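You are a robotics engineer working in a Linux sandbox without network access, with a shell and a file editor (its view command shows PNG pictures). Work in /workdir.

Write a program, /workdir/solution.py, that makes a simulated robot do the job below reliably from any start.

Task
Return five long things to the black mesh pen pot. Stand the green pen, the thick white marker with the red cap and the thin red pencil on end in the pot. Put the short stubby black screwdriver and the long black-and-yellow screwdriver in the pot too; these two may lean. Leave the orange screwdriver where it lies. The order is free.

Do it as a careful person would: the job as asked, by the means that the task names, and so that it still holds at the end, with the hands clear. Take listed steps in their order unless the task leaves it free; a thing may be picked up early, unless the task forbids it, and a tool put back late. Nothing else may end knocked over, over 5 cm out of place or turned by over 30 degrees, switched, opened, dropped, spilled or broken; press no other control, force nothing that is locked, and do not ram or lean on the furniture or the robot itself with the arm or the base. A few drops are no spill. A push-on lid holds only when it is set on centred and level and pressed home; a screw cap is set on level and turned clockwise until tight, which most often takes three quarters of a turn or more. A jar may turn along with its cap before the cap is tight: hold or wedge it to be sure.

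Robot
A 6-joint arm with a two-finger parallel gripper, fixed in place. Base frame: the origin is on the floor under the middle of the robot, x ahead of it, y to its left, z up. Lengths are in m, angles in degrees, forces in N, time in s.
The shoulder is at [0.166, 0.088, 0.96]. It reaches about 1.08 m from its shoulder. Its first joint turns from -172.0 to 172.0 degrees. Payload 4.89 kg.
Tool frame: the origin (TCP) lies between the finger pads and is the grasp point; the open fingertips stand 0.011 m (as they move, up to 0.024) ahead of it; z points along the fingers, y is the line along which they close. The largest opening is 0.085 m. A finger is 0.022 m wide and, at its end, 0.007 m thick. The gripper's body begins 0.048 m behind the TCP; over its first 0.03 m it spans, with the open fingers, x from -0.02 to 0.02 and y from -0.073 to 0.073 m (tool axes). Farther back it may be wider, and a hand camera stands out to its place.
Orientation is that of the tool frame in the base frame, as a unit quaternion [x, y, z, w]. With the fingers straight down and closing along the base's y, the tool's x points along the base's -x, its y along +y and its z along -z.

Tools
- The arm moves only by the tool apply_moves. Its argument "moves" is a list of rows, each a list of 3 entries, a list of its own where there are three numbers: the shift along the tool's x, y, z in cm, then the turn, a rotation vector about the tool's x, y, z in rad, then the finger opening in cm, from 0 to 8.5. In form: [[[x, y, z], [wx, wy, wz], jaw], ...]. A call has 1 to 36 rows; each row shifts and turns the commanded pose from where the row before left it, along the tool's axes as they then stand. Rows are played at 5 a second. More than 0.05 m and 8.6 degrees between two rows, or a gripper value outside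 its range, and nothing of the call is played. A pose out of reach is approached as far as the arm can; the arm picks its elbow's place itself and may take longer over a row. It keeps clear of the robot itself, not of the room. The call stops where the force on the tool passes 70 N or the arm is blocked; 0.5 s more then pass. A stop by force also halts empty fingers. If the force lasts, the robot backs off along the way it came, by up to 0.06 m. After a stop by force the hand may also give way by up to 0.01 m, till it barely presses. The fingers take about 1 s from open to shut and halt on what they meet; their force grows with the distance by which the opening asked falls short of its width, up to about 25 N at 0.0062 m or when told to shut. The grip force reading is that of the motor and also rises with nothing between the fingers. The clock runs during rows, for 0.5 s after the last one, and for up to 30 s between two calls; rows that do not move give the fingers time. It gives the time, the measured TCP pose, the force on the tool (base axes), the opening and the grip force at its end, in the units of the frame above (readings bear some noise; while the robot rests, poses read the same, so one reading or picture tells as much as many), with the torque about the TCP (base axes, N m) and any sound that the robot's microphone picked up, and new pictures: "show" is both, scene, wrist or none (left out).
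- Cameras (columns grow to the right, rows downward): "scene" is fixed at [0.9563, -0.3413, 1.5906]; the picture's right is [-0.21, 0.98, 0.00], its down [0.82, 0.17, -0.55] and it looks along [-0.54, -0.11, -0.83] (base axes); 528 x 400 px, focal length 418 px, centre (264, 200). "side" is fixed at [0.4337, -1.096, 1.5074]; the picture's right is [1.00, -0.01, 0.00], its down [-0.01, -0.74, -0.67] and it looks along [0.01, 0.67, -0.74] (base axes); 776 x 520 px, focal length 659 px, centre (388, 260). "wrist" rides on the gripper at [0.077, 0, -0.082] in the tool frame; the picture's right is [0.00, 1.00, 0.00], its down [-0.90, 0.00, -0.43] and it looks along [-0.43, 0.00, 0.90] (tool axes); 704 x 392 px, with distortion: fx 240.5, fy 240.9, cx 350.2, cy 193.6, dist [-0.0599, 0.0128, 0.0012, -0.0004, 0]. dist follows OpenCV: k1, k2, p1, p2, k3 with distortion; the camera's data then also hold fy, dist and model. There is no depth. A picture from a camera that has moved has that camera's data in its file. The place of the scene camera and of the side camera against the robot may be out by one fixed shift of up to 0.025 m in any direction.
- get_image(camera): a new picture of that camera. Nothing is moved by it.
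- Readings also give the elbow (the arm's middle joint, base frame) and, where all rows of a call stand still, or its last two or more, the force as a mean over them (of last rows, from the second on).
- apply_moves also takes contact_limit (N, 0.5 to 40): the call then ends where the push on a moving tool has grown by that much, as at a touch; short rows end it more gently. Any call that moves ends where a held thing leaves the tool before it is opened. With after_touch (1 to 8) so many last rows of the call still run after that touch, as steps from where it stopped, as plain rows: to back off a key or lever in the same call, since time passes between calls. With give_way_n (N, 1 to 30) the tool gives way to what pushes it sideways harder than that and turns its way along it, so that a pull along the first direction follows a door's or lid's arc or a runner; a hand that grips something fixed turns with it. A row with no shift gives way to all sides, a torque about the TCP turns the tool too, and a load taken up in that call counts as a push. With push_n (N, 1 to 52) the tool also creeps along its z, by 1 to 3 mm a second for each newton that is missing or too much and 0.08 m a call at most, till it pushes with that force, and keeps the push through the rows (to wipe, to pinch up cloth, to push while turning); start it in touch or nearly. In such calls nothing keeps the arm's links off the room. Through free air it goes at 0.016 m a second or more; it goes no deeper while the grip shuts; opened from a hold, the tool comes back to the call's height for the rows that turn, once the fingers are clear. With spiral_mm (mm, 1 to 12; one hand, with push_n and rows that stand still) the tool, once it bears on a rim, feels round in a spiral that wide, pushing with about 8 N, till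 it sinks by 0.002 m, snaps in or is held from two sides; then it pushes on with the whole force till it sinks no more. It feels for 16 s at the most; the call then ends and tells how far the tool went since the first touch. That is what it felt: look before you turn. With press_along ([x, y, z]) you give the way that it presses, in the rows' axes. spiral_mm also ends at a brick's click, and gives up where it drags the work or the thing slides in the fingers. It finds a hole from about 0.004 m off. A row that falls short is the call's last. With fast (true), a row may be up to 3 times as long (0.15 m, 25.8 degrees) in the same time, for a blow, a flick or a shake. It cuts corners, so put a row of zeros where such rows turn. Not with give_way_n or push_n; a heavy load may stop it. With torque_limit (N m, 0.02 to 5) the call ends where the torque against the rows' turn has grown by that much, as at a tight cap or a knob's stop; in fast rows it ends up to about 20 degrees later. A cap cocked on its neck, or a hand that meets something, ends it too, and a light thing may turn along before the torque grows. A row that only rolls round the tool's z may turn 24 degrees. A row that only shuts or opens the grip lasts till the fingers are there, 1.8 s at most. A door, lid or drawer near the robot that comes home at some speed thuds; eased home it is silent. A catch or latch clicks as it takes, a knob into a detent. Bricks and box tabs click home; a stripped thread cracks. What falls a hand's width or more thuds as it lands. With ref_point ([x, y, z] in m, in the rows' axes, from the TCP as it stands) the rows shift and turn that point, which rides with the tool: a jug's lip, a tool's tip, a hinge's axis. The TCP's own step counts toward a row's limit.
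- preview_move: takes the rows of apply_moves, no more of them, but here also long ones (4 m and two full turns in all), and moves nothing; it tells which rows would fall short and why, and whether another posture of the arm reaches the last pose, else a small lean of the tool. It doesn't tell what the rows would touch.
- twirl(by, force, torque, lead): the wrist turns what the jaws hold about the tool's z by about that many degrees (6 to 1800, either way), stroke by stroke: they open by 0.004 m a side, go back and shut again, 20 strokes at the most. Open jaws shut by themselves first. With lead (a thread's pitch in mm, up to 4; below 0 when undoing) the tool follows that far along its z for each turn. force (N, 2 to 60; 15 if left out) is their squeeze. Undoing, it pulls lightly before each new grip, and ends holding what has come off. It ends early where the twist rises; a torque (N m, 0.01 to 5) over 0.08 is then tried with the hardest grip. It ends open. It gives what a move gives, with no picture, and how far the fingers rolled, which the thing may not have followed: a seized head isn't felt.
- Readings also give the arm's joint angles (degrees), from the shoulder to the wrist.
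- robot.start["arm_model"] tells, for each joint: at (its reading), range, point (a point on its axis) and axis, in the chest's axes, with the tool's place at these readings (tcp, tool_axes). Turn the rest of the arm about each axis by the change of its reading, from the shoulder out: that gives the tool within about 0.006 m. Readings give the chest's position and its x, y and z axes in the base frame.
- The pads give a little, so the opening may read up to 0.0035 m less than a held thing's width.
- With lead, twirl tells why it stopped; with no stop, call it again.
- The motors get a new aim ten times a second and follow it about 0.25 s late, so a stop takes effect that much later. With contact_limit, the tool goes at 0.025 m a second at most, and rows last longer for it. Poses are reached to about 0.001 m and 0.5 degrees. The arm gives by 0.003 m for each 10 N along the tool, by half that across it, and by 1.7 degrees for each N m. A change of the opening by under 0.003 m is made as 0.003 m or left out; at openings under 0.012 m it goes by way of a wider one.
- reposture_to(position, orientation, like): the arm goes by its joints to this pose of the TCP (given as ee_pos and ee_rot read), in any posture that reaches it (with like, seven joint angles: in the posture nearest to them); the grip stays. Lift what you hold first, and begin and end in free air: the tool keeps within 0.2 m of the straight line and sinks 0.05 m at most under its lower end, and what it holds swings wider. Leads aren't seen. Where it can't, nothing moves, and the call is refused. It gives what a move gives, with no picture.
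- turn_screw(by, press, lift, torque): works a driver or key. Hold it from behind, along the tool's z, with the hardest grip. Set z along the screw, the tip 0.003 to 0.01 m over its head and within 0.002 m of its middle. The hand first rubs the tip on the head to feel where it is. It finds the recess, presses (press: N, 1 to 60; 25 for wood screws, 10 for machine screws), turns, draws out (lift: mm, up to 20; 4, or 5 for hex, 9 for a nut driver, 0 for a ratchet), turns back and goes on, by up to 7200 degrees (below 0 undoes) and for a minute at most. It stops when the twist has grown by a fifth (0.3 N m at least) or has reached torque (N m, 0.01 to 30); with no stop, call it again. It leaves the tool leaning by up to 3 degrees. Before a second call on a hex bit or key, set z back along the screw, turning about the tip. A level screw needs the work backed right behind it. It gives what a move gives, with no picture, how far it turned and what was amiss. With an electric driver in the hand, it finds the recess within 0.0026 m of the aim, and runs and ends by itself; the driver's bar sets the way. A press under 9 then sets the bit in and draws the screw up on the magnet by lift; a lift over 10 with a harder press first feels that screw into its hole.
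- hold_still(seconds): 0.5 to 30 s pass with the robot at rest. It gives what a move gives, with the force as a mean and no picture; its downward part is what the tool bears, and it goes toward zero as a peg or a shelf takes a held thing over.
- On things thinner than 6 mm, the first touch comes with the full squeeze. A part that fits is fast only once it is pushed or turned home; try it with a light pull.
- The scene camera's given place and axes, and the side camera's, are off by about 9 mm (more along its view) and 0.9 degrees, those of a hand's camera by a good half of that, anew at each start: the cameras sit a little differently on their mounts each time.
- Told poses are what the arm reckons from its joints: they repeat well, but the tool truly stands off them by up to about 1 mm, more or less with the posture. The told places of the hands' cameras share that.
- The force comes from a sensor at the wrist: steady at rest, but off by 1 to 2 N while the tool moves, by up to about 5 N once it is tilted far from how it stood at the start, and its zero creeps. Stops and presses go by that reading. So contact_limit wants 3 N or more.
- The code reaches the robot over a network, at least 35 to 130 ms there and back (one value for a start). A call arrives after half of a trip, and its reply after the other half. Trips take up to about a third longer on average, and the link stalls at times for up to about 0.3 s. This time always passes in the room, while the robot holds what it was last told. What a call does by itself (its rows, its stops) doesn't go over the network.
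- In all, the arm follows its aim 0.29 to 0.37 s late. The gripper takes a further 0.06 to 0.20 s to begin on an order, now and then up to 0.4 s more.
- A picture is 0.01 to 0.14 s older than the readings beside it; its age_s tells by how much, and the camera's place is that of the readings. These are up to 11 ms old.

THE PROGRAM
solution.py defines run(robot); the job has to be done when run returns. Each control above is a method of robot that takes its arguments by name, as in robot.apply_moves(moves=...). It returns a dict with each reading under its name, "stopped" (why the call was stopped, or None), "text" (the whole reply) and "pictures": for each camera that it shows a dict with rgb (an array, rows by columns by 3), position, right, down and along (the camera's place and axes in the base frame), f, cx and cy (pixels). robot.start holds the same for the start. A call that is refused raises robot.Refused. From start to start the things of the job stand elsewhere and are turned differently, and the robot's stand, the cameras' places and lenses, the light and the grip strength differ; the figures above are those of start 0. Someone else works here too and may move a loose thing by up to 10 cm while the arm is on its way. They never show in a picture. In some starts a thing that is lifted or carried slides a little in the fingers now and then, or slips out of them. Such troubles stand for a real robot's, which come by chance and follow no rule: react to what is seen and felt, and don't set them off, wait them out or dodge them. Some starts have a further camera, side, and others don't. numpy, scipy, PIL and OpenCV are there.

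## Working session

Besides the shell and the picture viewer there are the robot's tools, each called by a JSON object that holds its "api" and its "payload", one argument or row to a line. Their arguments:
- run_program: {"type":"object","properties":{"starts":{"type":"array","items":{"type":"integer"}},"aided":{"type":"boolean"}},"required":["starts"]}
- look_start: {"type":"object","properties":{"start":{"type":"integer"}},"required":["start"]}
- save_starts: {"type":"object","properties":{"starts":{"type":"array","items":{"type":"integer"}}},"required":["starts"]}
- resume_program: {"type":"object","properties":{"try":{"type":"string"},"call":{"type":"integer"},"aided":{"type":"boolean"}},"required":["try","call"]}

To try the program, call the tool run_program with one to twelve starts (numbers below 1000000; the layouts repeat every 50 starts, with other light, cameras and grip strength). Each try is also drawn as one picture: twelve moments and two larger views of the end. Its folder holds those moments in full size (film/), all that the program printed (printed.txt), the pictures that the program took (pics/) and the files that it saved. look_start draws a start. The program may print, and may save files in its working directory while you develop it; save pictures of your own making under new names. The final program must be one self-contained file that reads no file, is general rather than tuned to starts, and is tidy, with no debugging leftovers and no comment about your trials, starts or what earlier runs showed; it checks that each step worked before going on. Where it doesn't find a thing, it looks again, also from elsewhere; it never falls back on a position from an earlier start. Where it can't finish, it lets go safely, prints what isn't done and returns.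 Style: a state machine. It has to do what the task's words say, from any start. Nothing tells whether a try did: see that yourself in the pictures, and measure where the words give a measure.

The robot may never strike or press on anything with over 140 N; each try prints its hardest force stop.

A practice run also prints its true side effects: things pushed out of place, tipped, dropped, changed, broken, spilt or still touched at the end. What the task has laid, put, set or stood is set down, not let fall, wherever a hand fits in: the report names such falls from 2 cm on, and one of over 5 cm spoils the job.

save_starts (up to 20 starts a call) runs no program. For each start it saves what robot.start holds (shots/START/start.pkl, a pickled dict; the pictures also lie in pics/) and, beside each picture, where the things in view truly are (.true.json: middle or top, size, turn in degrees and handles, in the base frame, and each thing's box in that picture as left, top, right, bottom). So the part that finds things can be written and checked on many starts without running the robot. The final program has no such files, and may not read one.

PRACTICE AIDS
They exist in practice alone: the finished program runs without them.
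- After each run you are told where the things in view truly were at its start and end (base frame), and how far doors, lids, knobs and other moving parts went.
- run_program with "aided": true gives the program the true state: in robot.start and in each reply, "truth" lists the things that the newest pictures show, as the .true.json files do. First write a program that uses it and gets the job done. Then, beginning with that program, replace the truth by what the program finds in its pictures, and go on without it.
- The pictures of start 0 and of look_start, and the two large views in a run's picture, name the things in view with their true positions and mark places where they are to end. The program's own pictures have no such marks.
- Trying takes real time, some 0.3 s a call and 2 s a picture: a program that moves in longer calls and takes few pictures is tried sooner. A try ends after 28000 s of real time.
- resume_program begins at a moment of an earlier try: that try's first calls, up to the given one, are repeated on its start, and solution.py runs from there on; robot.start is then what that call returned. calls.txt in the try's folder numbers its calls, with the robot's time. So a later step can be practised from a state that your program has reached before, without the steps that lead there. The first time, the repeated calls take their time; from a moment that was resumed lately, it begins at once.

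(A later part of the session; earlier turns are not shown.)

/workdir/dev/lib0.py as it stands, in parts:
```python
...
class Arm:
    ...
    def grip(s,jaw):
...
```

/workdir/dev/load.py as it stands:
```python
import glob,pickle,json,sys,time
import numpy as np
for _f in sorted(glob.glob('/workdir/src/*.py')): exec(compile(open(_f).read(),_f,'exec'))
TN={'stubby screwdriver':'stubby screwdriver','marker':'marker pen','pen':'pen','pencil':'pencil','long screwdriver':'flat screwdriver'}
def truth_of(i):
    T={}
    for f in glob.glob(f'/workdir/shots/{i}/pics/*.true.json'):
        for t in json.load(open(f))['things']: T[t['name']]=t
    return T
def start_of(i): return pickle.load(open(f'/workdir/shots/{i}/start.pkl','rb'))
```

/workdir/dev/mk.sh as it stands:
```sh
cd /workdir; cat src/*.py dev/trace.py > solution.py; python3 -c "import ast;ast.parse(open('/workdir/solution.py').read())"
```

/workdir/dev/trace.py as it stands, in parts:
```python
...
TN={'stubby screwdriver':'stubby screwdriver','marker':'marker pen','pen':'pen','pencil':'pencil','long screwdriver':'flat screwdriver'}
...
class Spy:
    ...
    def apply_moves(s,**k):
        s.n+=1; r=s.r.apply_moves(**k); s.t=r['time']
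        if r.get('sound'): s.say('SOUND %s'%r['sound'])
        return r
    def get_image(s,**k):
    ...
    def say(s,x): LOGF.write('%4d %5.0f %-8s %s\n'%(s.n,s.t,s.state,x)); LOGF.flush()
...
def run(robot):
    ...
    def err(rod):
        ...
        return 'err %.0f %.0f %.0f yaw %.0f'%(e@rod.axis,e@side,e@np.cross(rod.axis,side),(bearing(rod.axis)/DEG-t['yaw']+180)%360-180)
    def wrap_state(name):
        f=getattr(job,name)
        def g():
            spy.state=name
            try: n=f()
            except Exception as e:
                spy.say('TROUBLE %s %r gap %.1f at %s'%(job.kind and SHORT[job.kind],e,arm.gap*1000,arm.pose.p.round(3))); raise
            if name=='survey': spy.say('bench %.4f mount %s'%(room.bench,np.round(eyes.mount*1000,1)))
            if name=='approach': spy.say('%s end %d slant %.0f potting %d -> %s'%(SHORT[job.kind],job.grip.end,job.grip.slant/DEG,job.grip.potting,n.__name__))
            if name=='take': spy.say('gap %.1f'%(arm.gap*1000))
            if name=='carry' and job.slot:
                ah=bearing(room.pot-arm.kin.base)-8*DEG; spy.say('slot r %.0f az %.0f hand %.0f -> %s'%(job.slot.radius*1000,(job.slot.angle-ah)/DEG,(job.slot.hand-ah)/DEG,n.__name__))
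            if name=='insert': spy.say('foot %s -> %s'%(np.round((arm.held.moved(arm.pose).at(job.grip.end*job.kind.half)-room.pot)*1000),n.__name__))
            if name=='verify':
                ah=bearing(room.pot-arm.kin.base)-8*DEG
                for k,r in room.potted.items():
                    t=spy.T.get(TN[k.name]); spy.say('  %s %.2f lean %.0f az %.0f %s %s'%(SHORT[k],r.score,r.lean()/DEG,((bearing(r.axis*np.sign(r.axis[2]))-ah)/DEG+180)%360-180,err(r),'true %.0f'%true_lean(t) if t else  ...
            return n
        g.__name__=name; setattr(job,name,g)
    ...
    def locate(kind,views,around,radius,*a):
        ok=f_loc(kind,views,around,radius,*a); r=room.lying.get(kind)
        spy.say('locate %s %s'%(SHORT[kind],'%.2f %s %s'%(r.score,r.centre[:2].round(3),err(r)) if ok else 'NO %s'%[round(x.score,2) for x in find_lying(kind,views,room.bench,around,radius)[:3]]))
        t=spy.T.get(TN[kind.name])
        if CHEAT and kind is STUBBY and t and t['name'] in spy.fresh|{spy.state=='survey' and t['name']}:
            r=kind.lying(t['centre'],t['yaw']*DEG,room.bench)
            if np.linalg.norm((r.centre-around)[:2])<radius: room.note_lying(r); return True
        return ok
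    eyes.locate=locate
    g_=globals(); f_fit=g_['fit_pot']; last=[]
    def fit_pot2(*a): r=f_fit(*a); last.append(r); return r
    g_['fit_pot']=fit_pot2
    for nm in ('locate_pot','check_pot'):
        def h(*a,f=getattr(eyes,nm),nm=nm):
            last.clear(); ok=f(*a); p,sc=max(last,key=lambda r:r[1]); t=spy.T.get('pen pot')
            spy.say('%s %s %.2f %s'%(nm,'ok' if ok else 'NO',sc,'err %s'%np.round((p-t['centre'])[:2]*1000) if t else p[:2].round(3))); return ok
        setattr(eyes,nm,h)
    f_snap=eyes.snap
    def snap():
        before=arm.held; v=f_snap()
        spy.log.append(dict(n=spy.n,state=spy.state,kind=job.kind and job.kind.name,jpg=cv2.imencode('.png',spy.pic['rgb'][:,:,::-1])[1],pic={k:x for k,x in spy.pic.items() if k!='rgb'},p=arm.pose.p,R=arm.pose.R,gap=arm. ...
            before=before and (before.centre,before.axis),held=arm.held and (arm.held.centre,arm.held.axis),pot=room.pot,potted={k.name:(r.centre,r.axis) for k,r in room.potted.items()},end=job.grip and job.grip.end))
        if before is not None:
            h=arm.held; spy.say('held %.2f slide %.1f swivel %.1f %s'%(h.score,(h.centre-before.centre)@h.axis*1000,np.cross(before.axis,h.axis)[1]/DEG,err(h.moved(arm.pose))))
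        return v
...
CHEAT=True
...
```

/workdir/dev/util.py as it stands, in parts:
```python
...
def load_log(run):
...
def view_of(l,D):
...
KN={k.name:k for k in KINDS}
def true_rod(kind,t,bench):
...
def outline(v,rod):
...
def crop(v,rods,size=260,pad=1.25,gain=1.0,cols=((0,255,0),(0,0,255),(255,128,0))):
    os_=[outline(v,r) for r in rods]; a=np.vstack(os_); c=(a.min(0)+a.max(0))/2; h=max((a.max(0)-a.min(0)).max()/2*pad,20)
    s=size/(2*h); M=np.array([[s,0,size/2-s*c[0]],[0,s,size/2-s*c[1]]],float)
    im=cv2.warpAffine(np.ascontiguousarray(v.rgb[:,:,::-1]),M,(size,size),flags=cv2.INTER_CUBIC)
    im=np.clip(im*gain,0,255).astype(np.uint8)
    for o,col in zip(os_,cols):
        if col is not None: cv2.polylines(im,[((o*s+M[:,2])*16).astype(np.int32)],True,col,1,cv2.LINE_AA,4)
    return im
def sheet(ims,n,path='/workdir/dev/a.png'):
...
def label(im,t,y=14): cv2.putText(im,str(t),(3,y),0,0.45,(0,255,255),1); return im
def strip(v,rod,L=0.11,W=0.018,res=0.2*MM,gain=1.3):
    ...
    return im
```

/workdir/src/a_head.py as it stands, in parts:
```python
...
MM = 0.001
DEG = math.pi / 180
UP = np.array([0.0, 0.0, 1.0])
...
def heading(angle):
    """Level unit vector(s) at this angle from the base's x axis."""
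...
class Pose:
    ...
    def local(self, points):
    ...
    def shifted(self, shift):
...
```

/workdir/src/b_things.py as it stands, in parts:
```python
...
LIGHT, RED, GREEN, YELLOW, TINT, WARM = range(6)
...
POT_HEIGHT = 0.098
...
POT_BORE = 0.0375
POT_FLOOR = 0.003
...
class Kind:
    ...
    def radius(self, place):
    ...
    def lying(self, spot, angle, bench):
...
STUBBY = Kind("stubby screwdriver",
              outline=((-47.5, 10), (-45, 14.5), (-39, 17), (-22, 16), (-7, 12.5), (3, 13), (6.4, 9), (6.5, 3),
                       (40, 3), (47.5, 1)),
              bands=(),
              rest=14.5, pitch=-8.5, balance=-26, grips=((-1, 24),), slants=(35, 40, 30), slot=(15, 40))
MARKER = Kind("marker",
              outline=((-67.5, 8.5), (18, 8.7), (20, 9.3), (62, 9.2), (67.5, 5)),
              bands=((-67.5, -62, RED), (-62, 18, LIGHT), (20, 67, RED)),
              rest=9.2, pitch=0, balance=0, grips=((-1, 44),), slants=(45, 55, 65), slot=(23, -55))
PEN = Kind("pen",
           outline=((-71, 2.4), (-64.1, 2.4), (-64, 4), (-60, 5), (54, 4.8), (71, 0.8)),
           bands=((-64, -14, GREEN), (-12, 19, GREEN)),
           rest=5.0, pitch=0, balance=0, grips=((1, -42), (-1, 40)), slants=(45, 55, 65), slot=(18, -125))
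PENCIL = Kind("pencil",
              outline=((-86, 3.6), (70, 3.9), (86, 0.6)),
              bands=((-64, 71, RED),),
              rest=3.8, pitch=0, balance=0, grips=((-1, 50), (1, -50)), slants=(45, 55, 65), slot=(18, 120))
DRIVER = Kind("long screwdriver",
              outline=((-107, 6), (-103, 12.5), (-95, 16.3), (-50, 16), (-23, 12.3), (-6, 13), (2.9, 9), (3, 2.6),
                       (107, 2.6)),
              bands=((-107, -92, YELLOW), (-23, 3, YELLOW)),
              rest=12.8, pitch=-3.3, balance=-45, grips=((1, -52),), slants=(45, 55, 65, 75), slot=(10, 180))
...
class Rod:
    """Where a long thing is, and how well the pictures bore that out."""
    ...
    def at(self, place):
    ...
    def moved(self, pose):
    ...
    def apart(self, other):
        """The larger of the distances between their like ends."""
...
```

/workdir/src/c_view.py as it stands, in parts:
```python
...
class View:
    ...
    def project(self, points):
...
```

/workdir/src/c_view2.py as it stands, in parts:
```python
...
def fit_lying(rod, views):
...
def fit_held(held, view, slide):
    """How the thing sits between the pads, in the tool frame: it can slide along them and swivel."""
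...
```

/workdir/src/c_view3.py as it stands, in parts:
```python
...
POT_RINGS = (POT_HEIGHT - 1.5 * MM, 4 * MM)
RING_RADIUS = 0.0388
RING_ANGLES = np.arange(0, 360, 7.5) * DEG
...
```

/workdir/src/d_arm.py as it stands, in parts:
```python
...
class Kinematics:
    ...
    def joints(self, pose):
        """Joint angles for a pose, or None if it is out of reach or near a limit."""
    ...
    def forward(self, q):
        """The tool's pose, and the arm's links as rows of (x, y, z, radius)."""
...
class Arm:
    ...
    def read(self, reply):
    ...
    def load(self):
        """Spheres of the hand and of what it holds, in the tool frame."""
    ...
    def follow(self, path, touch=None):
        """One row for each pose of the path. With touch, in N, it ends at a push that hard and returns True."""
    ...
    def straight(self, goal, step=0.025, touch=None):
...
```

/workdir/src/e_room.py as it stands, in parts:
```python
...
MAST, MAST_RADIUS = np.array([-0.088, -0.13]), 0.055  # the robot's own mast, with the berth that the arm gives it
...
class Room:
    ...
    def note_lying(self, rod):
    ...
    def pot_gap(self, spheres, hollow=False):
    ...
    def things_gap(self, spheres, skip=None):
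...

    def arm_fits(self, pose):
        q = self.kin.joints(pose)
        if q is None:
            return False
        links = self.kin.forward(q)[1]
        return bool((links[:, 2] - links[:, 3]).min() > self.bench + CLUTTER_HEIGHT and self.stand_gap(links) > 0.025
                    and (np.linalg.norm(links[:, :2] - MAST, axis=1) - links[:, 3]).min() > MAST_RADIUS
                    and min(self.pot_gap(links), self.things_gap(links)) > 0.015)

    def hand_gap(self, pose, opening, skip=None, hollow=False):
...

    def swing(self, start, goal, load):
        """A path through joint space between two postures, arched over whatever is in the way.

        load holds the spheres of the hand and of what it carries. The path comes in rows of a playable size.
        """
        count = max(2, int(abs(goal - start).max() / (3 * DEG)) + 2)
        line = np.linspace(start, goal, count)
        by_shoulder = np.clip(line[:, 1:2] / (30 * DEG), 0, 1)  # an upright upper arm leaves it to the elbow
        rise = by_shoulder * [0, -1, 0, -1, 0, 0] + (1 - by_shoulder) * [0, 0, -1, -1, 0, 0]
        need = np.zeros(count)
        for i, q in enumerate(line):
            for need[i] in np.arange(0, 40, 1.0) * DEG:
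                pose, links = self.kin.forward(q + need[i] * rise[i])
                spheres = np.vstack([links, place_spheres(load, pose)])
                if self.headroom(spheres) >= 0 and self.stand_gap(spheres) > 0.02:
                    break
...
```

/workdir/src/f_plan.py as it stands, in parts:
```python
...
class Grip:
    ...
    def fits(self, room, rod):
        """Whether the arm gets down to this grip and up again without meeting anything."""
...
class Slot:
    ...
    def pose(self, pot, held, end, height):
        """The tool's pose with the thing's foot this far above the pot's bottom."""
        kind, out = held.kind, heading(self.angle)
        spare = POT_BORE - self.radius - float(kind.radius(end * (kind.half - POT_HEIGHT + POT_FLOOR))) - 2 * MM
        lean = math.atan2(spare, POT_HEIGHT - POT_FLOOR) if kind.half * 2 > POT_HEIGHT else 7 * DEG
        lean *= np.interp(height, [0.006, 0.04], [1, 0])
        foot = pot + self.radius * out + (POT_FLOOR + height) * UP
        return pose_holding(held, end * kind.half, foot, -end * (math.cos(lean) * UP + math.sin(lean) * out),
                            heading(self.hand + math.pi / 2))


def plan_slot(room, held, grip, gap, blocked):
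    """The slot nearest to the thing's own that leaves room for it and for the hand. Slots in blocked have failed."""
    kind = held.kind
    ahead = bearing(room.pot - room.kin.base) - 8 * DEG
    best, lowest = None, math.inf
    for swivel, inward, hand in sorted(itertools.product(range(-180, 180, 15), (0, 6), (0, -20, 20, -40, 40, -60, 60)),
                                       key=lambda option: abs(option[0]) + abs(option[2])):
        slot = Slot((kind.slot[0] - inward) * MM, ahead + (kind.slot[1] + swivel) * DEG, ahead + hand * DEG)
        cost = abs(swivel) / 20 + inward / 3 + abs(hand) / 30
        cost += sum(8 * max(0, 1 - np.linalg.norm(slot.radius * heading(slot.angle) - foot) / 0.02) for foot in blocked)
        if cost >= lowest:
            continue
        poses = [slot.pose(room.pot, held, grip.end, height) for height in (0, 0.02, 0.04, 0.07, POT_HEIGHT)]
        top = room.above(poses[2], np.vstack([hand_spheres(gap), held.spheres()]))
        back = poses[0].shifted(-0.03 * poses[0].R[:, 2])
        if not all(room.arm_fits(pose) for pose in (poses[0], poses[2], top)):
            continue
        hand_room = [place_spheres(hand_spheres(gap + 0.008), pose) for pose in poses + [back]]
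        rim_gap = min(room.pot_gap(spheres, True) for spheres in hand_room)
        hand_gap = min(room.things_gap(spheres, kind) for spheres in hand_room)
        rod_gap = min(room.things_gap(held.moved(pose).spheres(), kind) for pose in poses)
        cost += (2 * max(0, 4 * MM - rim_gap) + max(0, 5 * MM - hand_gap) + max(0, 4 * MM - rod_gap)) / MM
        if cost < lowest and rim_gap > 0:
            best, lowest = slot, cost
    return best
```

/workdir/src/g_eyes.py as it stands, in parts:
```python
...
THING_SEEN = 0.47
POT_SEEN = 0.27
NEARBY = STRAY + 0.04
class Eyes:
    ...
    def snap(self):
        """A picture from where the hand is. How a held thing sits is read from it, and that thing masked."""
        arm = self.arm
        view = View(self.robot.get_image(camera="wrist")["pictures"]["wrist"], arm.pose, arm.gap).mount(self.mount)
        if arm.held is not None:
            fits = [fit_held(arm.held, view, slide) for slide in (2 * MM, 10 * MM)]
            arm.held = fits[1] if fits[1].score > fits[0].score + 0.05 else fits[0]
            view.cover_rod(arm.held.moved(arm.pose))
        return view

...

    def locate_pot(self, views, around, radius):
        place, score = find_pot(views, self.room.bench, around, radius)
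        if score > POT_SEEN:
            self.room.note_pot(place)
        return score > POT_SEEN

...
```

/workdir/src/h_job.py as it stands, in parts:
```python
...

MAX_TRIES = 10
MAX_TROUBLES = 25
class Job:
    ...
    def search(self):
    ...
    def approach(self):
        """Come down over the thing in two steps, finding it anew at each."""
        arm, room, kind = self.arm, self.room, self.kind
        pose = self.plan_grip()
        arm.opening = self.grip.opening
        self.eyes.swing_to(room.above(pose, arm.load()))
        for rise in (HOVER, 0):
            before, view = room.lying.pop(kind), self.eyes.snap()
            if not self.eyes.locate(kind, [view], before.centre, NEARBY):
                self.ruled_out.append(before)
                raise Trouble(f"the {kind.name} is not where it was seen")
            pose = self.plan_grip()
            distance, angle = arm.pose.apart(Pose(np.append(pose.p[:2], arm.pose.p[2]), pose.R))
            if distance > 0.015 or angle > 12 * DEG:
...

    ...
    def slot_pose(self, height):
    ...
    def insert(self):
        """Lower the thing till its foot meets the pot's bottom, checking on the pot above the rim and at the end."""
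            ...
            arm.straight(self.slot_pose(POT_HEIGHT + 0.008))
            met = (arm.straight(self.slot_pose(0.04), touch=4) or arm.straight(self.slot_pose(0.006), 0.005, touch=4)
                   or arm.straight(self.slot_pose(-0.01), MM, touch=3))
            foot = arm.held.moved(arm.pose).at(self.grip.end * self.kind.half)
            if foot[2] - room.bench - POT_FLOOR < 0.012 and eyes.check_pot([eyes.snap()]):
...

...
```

View /workdir/dev/a.png

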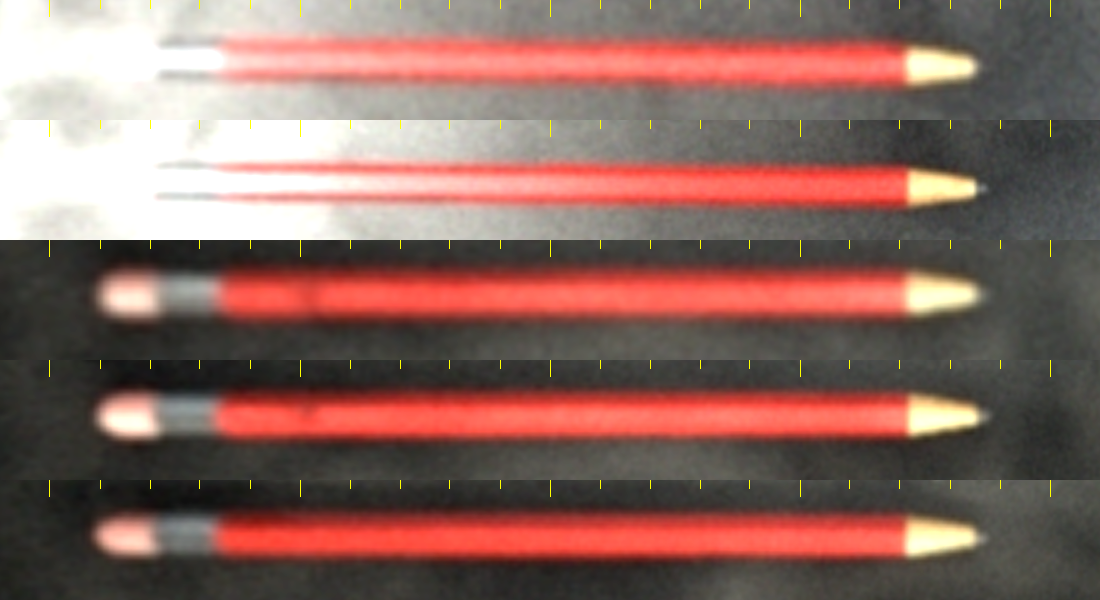

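```bash
cd /workdir; cat > /tmp/t.py <<'EOF'
exec(open('/workdir/dev/util.py').read())
ims=[]
def add(run,n,kind,W,gain=1.3):
    D=load_log(run)
    for l in D['log']:
        if l['n']==n:
            v=view_of(l,D); t=l['truth'][TN[kind.name]]; r=true_rod(kind,t,D['bench'])
            if kind is DRIVER: r=fit_lying(r,[v])
            im=strip(v,r,L=0.115,W=W,gain=gain); pl=np.linspace(-kind.half,kind.half,200)
            for sg in (-1,1):
                for p in pl[::3]: cv2.circle(im,(int((p+0.115)/0.2e-3),int((W+sg*kind.radius(p))/0.2e-3)),0,(255,255,0),-1)
            ims.append(label(im,t['size'],30))
add('012_start1',197,MARKER,0.013); add('012_start1',228,PEN,0.01); add('012_start0',139,PEN,0.01); add('012_start1',328,DRIVER,0.021); add('012_start0',225,DRIVER,0.021); add('012_start1',141,STUBBY,0.022,2)
sheet(ims,1)
print({k:truth_of(0)[k]['size'] for k in TN.values()},{k:truth_of(7)[k]['size'] for k in TN.values()})
EOF
python3 /tmp/t.py
```

```text
{'stubby screwdriver': [0.095, 0.036, 0.033], 'marker pen': [0.135, 0.02, 0.018], 'pen': [0.142, 0.012, 0.01], 'pencil': [0.172, 0.008, 0.008], 'flat screwdriver': [0.214, 0.034, 0.031]} {'stubby screwdriver': [0.095, 0.036, 0.033], 'marker pen': [0.135, 0.02, 0.018], 'pen': [0.142, 0.012, 0.01], 'pencil': [0.172, 0.008, 0.008], 'flat screwdriver': [0.214, 0.034, 0.031]}
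```

View /workdir/dev/a.png

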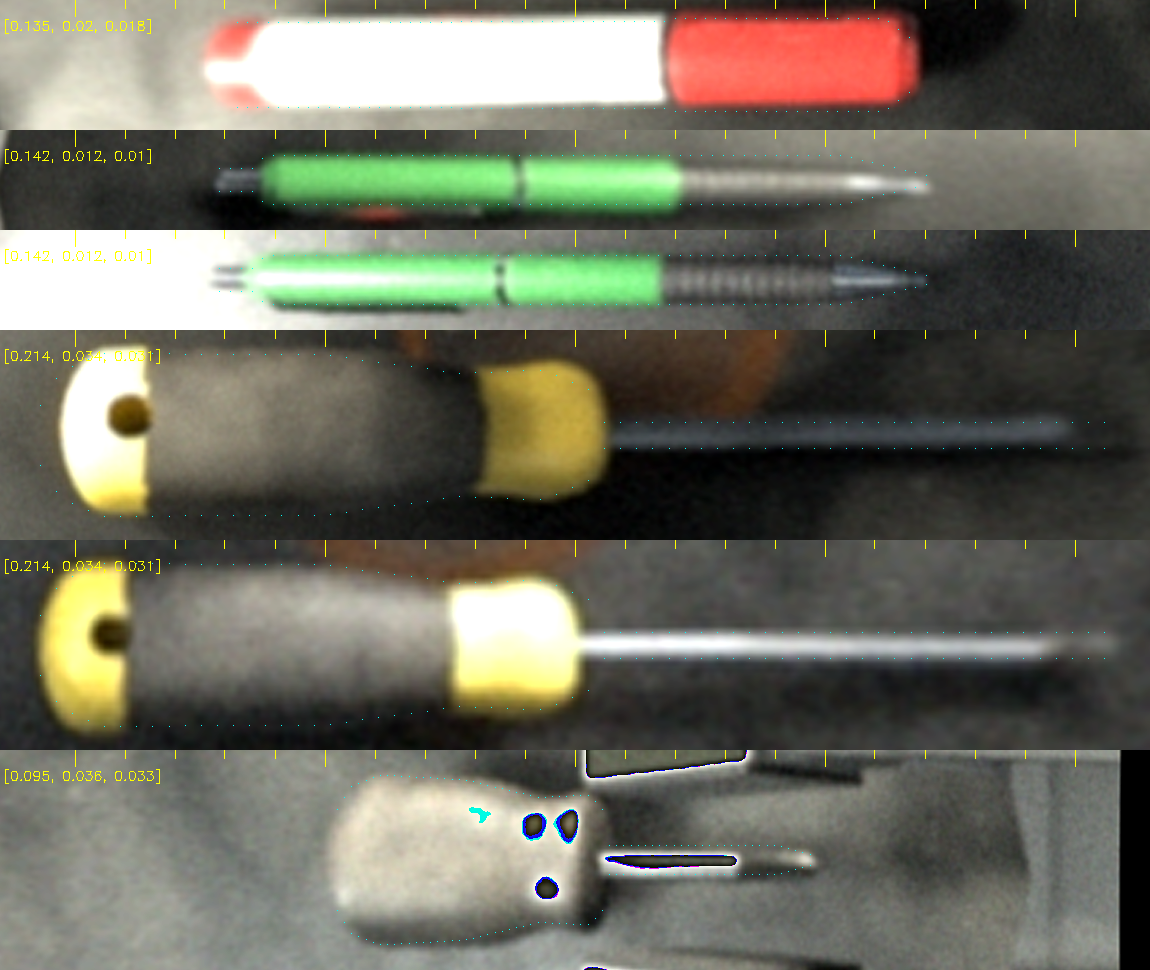

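```bash
cd /workdir; sed -i 's/im=np.clip(im\*gain,0,255)/im=np.clip(im*float(gain),0,255)/' dev/util.py; cat > dev/t_slide.py <<'EOF'
exec(open('/workdir/dev/util.py').read())
for run in sys.argv[1:]:
    D=load_log(run); line=''
    for l in D['log']:
        if l['held'] is None or TN[l['kind']] not in l['truth']: continue
        tool=Pose(l['p'],l['R']); c=tool.local(l['truth'][TN[l['kind']]]['centre'])
        if l['state']=='take':
            if line: print(line)
            c0=c; ax=l['before'][1]; sd=np.cross([0,1,0],ax); line='%s %d %s:'%(run,l['n'],l['kind'][:6]); c0=l['before'][0]
        d=(c-c0)*1000; line+=' (%.0f %.0f)'%(d@ax,d@sd)
    print(line)
EOF
python3 dev/t_slide.py 012_start0 012_start1 | cut -c1-200; grep -n "drvr\|TROUBLE" runs/012_start1/trace.txt | tail -16 | cut -c1-170; python3 -c "
import pickle
D=pickle.load(open('runs/012_start0/log.pkl','rb'))
last=None
for l in D['log']:
    t=l['truth'].get('pen pot')
    if t and t['centre']!=last: print(l['n'],l['state'],l['kind'],t['centre']); last=t['centre']
" | head -20
```

```text
012_start0 32 stubby: (0 2)
012_start0 50 stubby: (-1 2) (-1 2) (-2 3) (-2 4) (-2 3) (-2 3) (-2 3) (-2 3)
012_start0 97 marker: (-2 -0)
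012_start0 116 marker: (-0 1) (-0 0) (-1 2) (-1 2)
012_start0 146 pen: (-1 1) (-0 0) (-1 0) (0 0)
012_start0 204 pencil: (14 -1) (14 -1) (15 -1) (15 -1)
012_start0 235 long s: (5 2) (5 2) (5 3) (5 2) (5 3) (5 2) (5 2) (5 2) (6 2) (6 2)
012_start0 299 long s: (4 -6) (4 -5) (5 -5) (5 -6) (5 -5) (4 -4) (5 -5) (5 -5) (5 -5) (5 -8)
012_start0 344 long s: (4 -5) (5 -6) (4 -6) (4 -6) (4 -5) (4 -5) (5 -6) (4 -6) (5 -5) (3 -10)
012_start0 389 long s: (4 -6) (4 -9) (4 -11) (3 -11) (4 -11) (2 -15) (2 -16) (2 -16) (2 -16) (2 -16)
012_start0 434 long s: (4 -6) (4 -5) (4 -6) (4 -6) (4 -6) (4 -10) (2 -9) (1 -8) (0 -7) (0 -8)
012_start0 479 long s: (4 -6) (4 -6) (4 -6) (4 -5) (4 -5) (4 -5) (4 -5) (4 -10) (5 -9) (4 -10)
012_start0 524 long s: (5 -5) (4 -6) (5 -5) (5 -5) (4 -6) (5 -6) (5 -6) (5 -7) (5 -6) (4 -6)
012_start0 569 long s: (5 -5) (4 -6) (4 -5) (5 -6) (3 -8) (3 -8) (3 -8) (4 -8) (2 -9) (3 -9)
012_start0 614 long s: (4 -5) (5 -6) (5 -5) (5 -5) (5 -6) (4 -6) (5 -6) (5 -5) (5 -5) (5 -6)
012_start1 48 stubby: (-0 2)
012_start1 67 stubby: (-0 -1) (-1 -2) (-0 -1) (-0 -2) (0 -2) (0 -2) (-0 -2) (0 -2) (-1 -1) (-0 -1) (0 -2) (-0 -1) (-0 -2) (-1 -1)
012_start1 148 stubby: (-0 -1) (-0 -1) (-1 0) (-1 -0) (-0 -0) (-1 0) (-1 1) (-1 1) (-0 1)
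012_start1 204 marker: (-3 -1) (-2 -0) (-1 -1) (-1 -0)
012_start1 235 pen: (-1 0) (-0 -0) (-1 1) (-1 -0)
012_start1 266 pencil: (1 0)
012_start1 304 pencil: (0 0) (0 1) (1 1) (1 1)
012_start1 335 long s: (4 3) (4 3) (4 3) (5 3) (4 4) (5 4) (5 4) (5 4) (2 3) (2 4)
193: 374   632 approach drvr end -1 slant 45 potting 0 -> choose
194: 376   633 approach locate drvr NO [0.47, 0.47, 0.47]
195: 376   633 approach TROUBLE drvr Trouble('the long screwdriver is not where it was seen') gap 50.3 at [ 0.318 -0.649  0.962]
196: 383   643 search   locate drvr NO [0.56, 0.56, 0.56]
197: 387   650 search   locate drvr NO [0.55, 0.55, 0.55]
198: 401   676 search   locate drvr NO [0.59, 0.59, 0.59]
199: 417   704 search   locate drvr NO [0.58, 0.58, 0.44]
200: 423   713 search   locate drvr 0.56 [ 0.297 -0.63 ] err -4 -1 6 yaw -0
201: 425   720 approach locate drvr 0.57 [ 0.297 -0.63 ] err -4 -1 6 yaw 1
202: 426   721 approach drvr end -1 slant 45 potting 0 -> choose
203: 428   722 approach locate drvr NO [0.47, 0.47, 0.47]
204: 428   722 approach TROUBLE drvr Trouble('the long screwdriver is not where it was seen') gap 50.3 at [ 0.319 -0.649  0.962]
205: 436   733 search   locate drvr NO [0.55, 0.55, 0.55]
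206: 440   740 search   locate drvr NO [0.55, 0.55, 0.54]
207: 454   766 search   locate drvr NO [0.6, 0.6, 0.6]
208: 470   795 search   locate drvr NO [0.58, 0.58, 0.43]
4 survey None [0.484, -0.654, 0.799]
60 carry stubby screwdriver [0.49, -0.657, 0.799]
68 carry stubby screwdriver [0.491, -0.659, 0.799]
125 insert marker [0.491, -0.66, 0.799]
```

```bash
cd /workdir; cat > dev/showpot.py <<'EOF'
exec(open('/workdir/dev/util.py').read())
ims=[]
for a in sys.argv[1:]:
    run,ns=a.split(':'); D=load_log(run); ns=[int(x) for x in ns.split(',')]
    for l in D['log']:
        if l['n'] in ns:
            v=view_of(l,D); im=np.clip(v.rgb[:,:,::-1]*1.5,0,255).astype(np.uint8).copy(); t=l['truth'].get('pen pot')
            p=np.append(t['centre'][:2],D['bench']) if t else l['pot']
            for h in POT_RINGS:
                for q in v.project(p+RING_RADIUS*heading(RING_ANGLES)+h*UP): cv2.circle(im,(int(round(q[0])),int(round(q[1]))),1,(0,255,0),-1)
            if l['held']: cv2.polylines(im,[outline(v,Rod(KN[l['kind']],*l['held']).moved(v.tool)).astype(np.int32)],True,(255,255,0),1)
            im[cv2.morphologyEx(v.clear,cv2.MORPH_GRADIENT,np.ones((2,2)))>0]=(0,0,255)
            ims.append(label(im[:360,150:550],l['n']))
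sheet(ims,3)
EOF
python3 dev/showpot.py 012_start1:72,77,99,340 012_start0:55,125
```

```text
(no output)
```

View /workdir/dev/a.png

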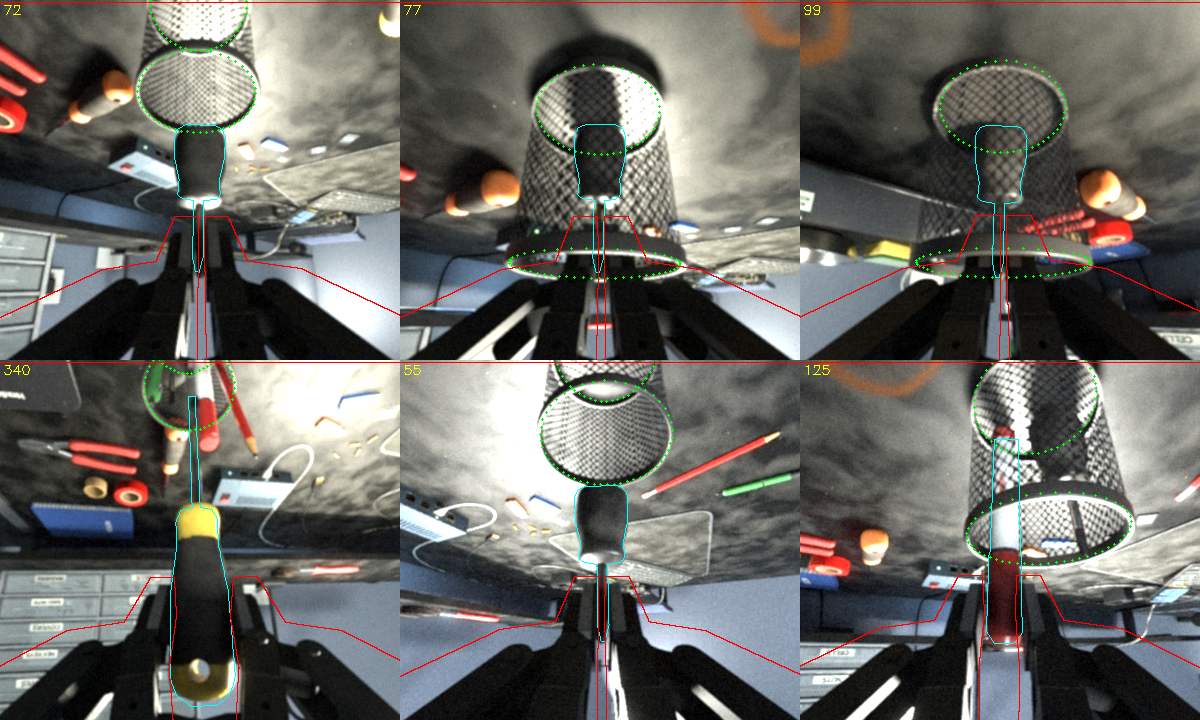

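```bash
cd /workdir; cat > dev/ed.py <<'EOF'
def sub(f,a,b):
    f='/workdir/'+f; s=open(f).read(); assert s.count(a)==1,(f,s.count(a),a); open(f,'w').write(s.replace(a,b))
EOF
python3 - <<'EOF'
import sys; sys.path.insert(0,'dev')
from ed import sub
sub('src/b_things.py','''              outline=((-86, 3.6), (70, 3.9), (86, 0.6)),
              bands=((-64, 71, RED),),''','''              outline=((-87, 3.6), (71, 3.9), (87, 0.8)),
              bands=((-87, -78, LIGHT), (-65.5, 71, RED), (72.5, 84, LIGHT)),''')
sub('src/b_things.py','grips=((-1, 24),)','grips=((-1, 27),)')
sub('src/e_room.py','''                    and (np.linalg.norm(links[:, :2] - MAST, axis=1) - links[:, 3]).min() > MAST_RADIUS
                    and min(self.pot_gap(links), self.things_gap(links)) > 0.015)
''','''                    and self.clears_mast(q) and min(self.pot_gap(links), self.things_gap(links)) > 0.015)
''')
sub('src/e_room.py','''    def arm_fits(self, pose):
''','''    def clears_mast(self, q):
        links = self.kin.forward(q)[1]
        return (np.linalg.norm(links[:, :2] - MAST, axis=1) - links[:, 3]).min() > MAST_RADIUS

    def arm_fits(self, pose):
''')
sub('src/e_room.py','''    def swing(self, start, goal, load):
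        """A path through joint space between two postures, arched over whatever is in the way.

        load holds the spheres of the hand and of what it carries. The path comes in rows of a playable size.
        """
        count = max(2, int(abs(goal - start).max() / (3 * DEG)) + 2)
        line = np.linspace(start, goal, count)
''','''    def postures_between(self, start, goal):
        """The wrist turns evenly, while the tool keeps as near to the straight line as it can."""
        even = np.linspace(start, goal, int(abs(goal - start).max() / (3 * DEG)) + 2)
        poses = [self.kin.forward(q)[0] for q in even]
        direct = np.linspace(poses[0].p, poses[-1].p, len(even))
        for share in (1, 0.5):
            line = [self.kin.joints(pose.shifted(share * (p - pose.p))) for pose, p in zip(poses, direct)]
            if all(q is not None and self.clears_mast(q) for q in line) and abs(np.diff(line, axis=0)).max() < 9 * DEG:
                return np.array(line)
        return even

    def swing(self, start, goal, load):
        """A path between two postures, arched over whatever is in the way.

        load holds the spheres of the hand and of what it carries. The path comes in rows of a playable size.
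        """
        line = self.postures_between(start, goal)
        count = len(line)
''')
sub('src/f_plan.py','''        foot = pot + self.radius * out + (POT_FLOOR + height) * UP
''','''        entry = min(self.radius, POT_BORE - 0.012 - float(kind.radius(end * (kind.half - 0.01))))
        foot = pot + np.interp(height, [0.055, 0.09], [self.radius, entry]) * out + (POT_FLOOR + height) * UP
''')
sub('src/f_plan.py','for height in (0, 0.02, 0.04, 0.07, POT_HEIGHT)]','for height in (0, 0.02, 0.04, 0.055, 0.075, 0.095)]')
sub('src/h_job.py','''            met = (arm.straight(self.slot_pose(0.04), touch=4) or arm.straight(self.slot_pose(0.006), 0.005, touch=4)
                   or arm.straight(self.slot_pose(-0.01), MM, touch=3))
''','''            if not arm.follow([self.slot_pose(height) for height in np.linspace(0.095, 0.006, 14)], touch=4):
                arm.straight(self.slot_pose(-0.012), MM, touch=3)
''')
sub('src/g_eyes.py','''            fits = [fit_held(arm.held, view, slide) for slide in (2 * MM, 10 * MM)]
            arm.held = fits[1] if fits[1].score > fits[0].score + 0.05 else fits[0]
''','''            pass
''')
sub('src/g_eyes.py','''    def locate_pot(self''','''    def track(self, rod, views):
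        """Find a lying thing again, where it was or nearby. Returns whether it was found."""
        again = fit_lying(rod, views)
        found = self.locate(rod.kind, views, rod.centre, NEARBY)
        if again.apart(rod) < 0.012 and again.score > (self.room.lying[rod.kind].score - 0.05 if found else STILL_SEEN):
            self.room.note_lying(again)
            return True
        return found

    def locate_pot(self''')
sub('src/g_eyes.py','POT_SEEN = 0.27','STILL_SEEN = 0.38\nPOT_SEEN = 0.27')
sub('src/h_job.py','if not self.eyes.locate(kind, [view], before.centre, NEARBY):\n                self.ruled_out.append(before)','if not self.eyes.track(before, [view]):\n                self.ruled_out += [before] if rise else []')
sub('dev/trace.py','''        s.n+=1; r=s.r.apply_moves(**k); s.t=r['time']
''','''        s.n+=1; r=s.r.apply_moves(**k); s.t=r['time']
        if r['stopped'] and 'contact_limit' in k: s.touch(r)
''')
sub('dev/trace.py','''    def wrap_state(name):''','''    def touch(r):
        pose=Pose(np.array(r['ee_pos']),Rotation.from_quat(r['ee_rot']).as_matrix())
        if spy.state=='insert': spy.say('  touch foot %s F %s'%(np.round((arm.held.moved(pose).at(job.grip.end*job.kind.half)-room.pot-POT_FLOOR*UP)*1000),r['contact_force']))
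        elif spy.state=='take' and job.kind in room.lying: spy.say('  touch dz %.1f F %s'%((pose.p[2]-job.grip.pose(room.lying[job.kind],room.bench).p[2])*1000,r['contact_force']))
        else: spy.say('  touch z %.0f F %s'%((pose.p[2]-room.bench)*1000,r['contact_force']))
    spy.touch=touch
    def wrap_state(name):''')
sub('dev/trace.py','''            if name=='insert': spy.say('foot %s -> %s'%(np.round((arm.held.moved(arm.pose).at(job.grip.end*job.kind.half)-room.pot)*1000),n.__name__))
''','''            if name=='insert': spy.say('-> %s'%n.__name__)
''')
sub('dev/trace.py','''    g_=globals();''','''    f_tr=eyes.track
    def track(rod,views):
        ok=f_tr(rod,views); r=room.lying.get(rod.kind); t=spy.T.get(TN[rod.kind.name])
        if CHEAT and rod.kind is STUBBY and t and t['name'] in spy.fresh: room.note_lying(STUBBY.lying(t['centre'],t['yaw']*DEG,room.bench)); return True
        return ok
    eyes.track=track
    g_=globals();''')
sub('dev/trace.py','''else p[:2].round(3))); return ok''','''else p[:2].round(3)))
            if CHEAT and not ok and nm=='check_pot' and t: return np.linalg.norm((room.pot-t['centre'])[:2])<0.012
            return ok''')
sub('dev/trace.py','''            h=arm.held; spy.say('held %.2f slide %.1f swivel %.1f %s'%(h.score,(h.centre-before.centre)@h.axis*1000,np.cross(before.axis,h.axis)[1]/DEG,err(h.moved(arm.pose))))''','''            h=arm.held; t=spy.T.get(TN[h.kind.name]); d=(arm.pose.local(t['centre'])-h.centre)*1000 if t else np.zeros(3)
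            spy.say('held %.2f slide %.1f swivel %.1f true off %.0f %.0f'%(h.score,(h.centre-before.centre)@h.axis*1000,np.cross(before.axis,h.axis)[1]/DEG,d@h.axis,d@np.cross([0,1,0],h.axis)))''')
sub('src/g_eyes.py','''            pass
''','')
sub('src/h_job.py','MAX_TRIES = 10','MAX_TRIES = 8')
EOF
grep -n "bands\[0\]\|band\[2\]" src/*.py; sh dev/mk.sh; cat > dev/brief.py <<'EOF'
import sys,re,glob
for run in sys.argv[1:]:
  for f in sorted(glob.glob(f'/workdir/runs/{run}*/trace.txt')):
    L=open(f).read().split('\n'); print('==',f.split('/')[-2],L[-2][:11])
    for i,l in enumerate(L):
        if re.search('TROUBLE| NO |SOUND|Traceback|Error|-> (carry|put_back|choose|search_pot)',l) and not l[11:].startswith('take'+' '*5+'gap'):
            if 'insert   -> carry' in l: print(L[i-1][:110] if 'touch' in L[i-1] else '',end='\n' if 'touch' in L[i-1] else '')
            print(re.sub(r"Trouble\(|; the commanded pose is now the measured one|stopped in ",'',l)[:125])
EOF
```

```text
src/c_view2.py:171:    bands = [band for band in kind.bands if band[2] != LIGHT and band[1] - band[0] > 10]
src/c_view2.py:172:    places = [(low + high) * MM / 2 for low, high, _ in bands] + [(bands[0][0] + bands[-1][1]) * MM / 2]
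src/c_view2.py:175:        patches = ((view.maps[..., bands[0][2]] > 0.13) & (view.clear > 0)).astype(np.uint8)
```

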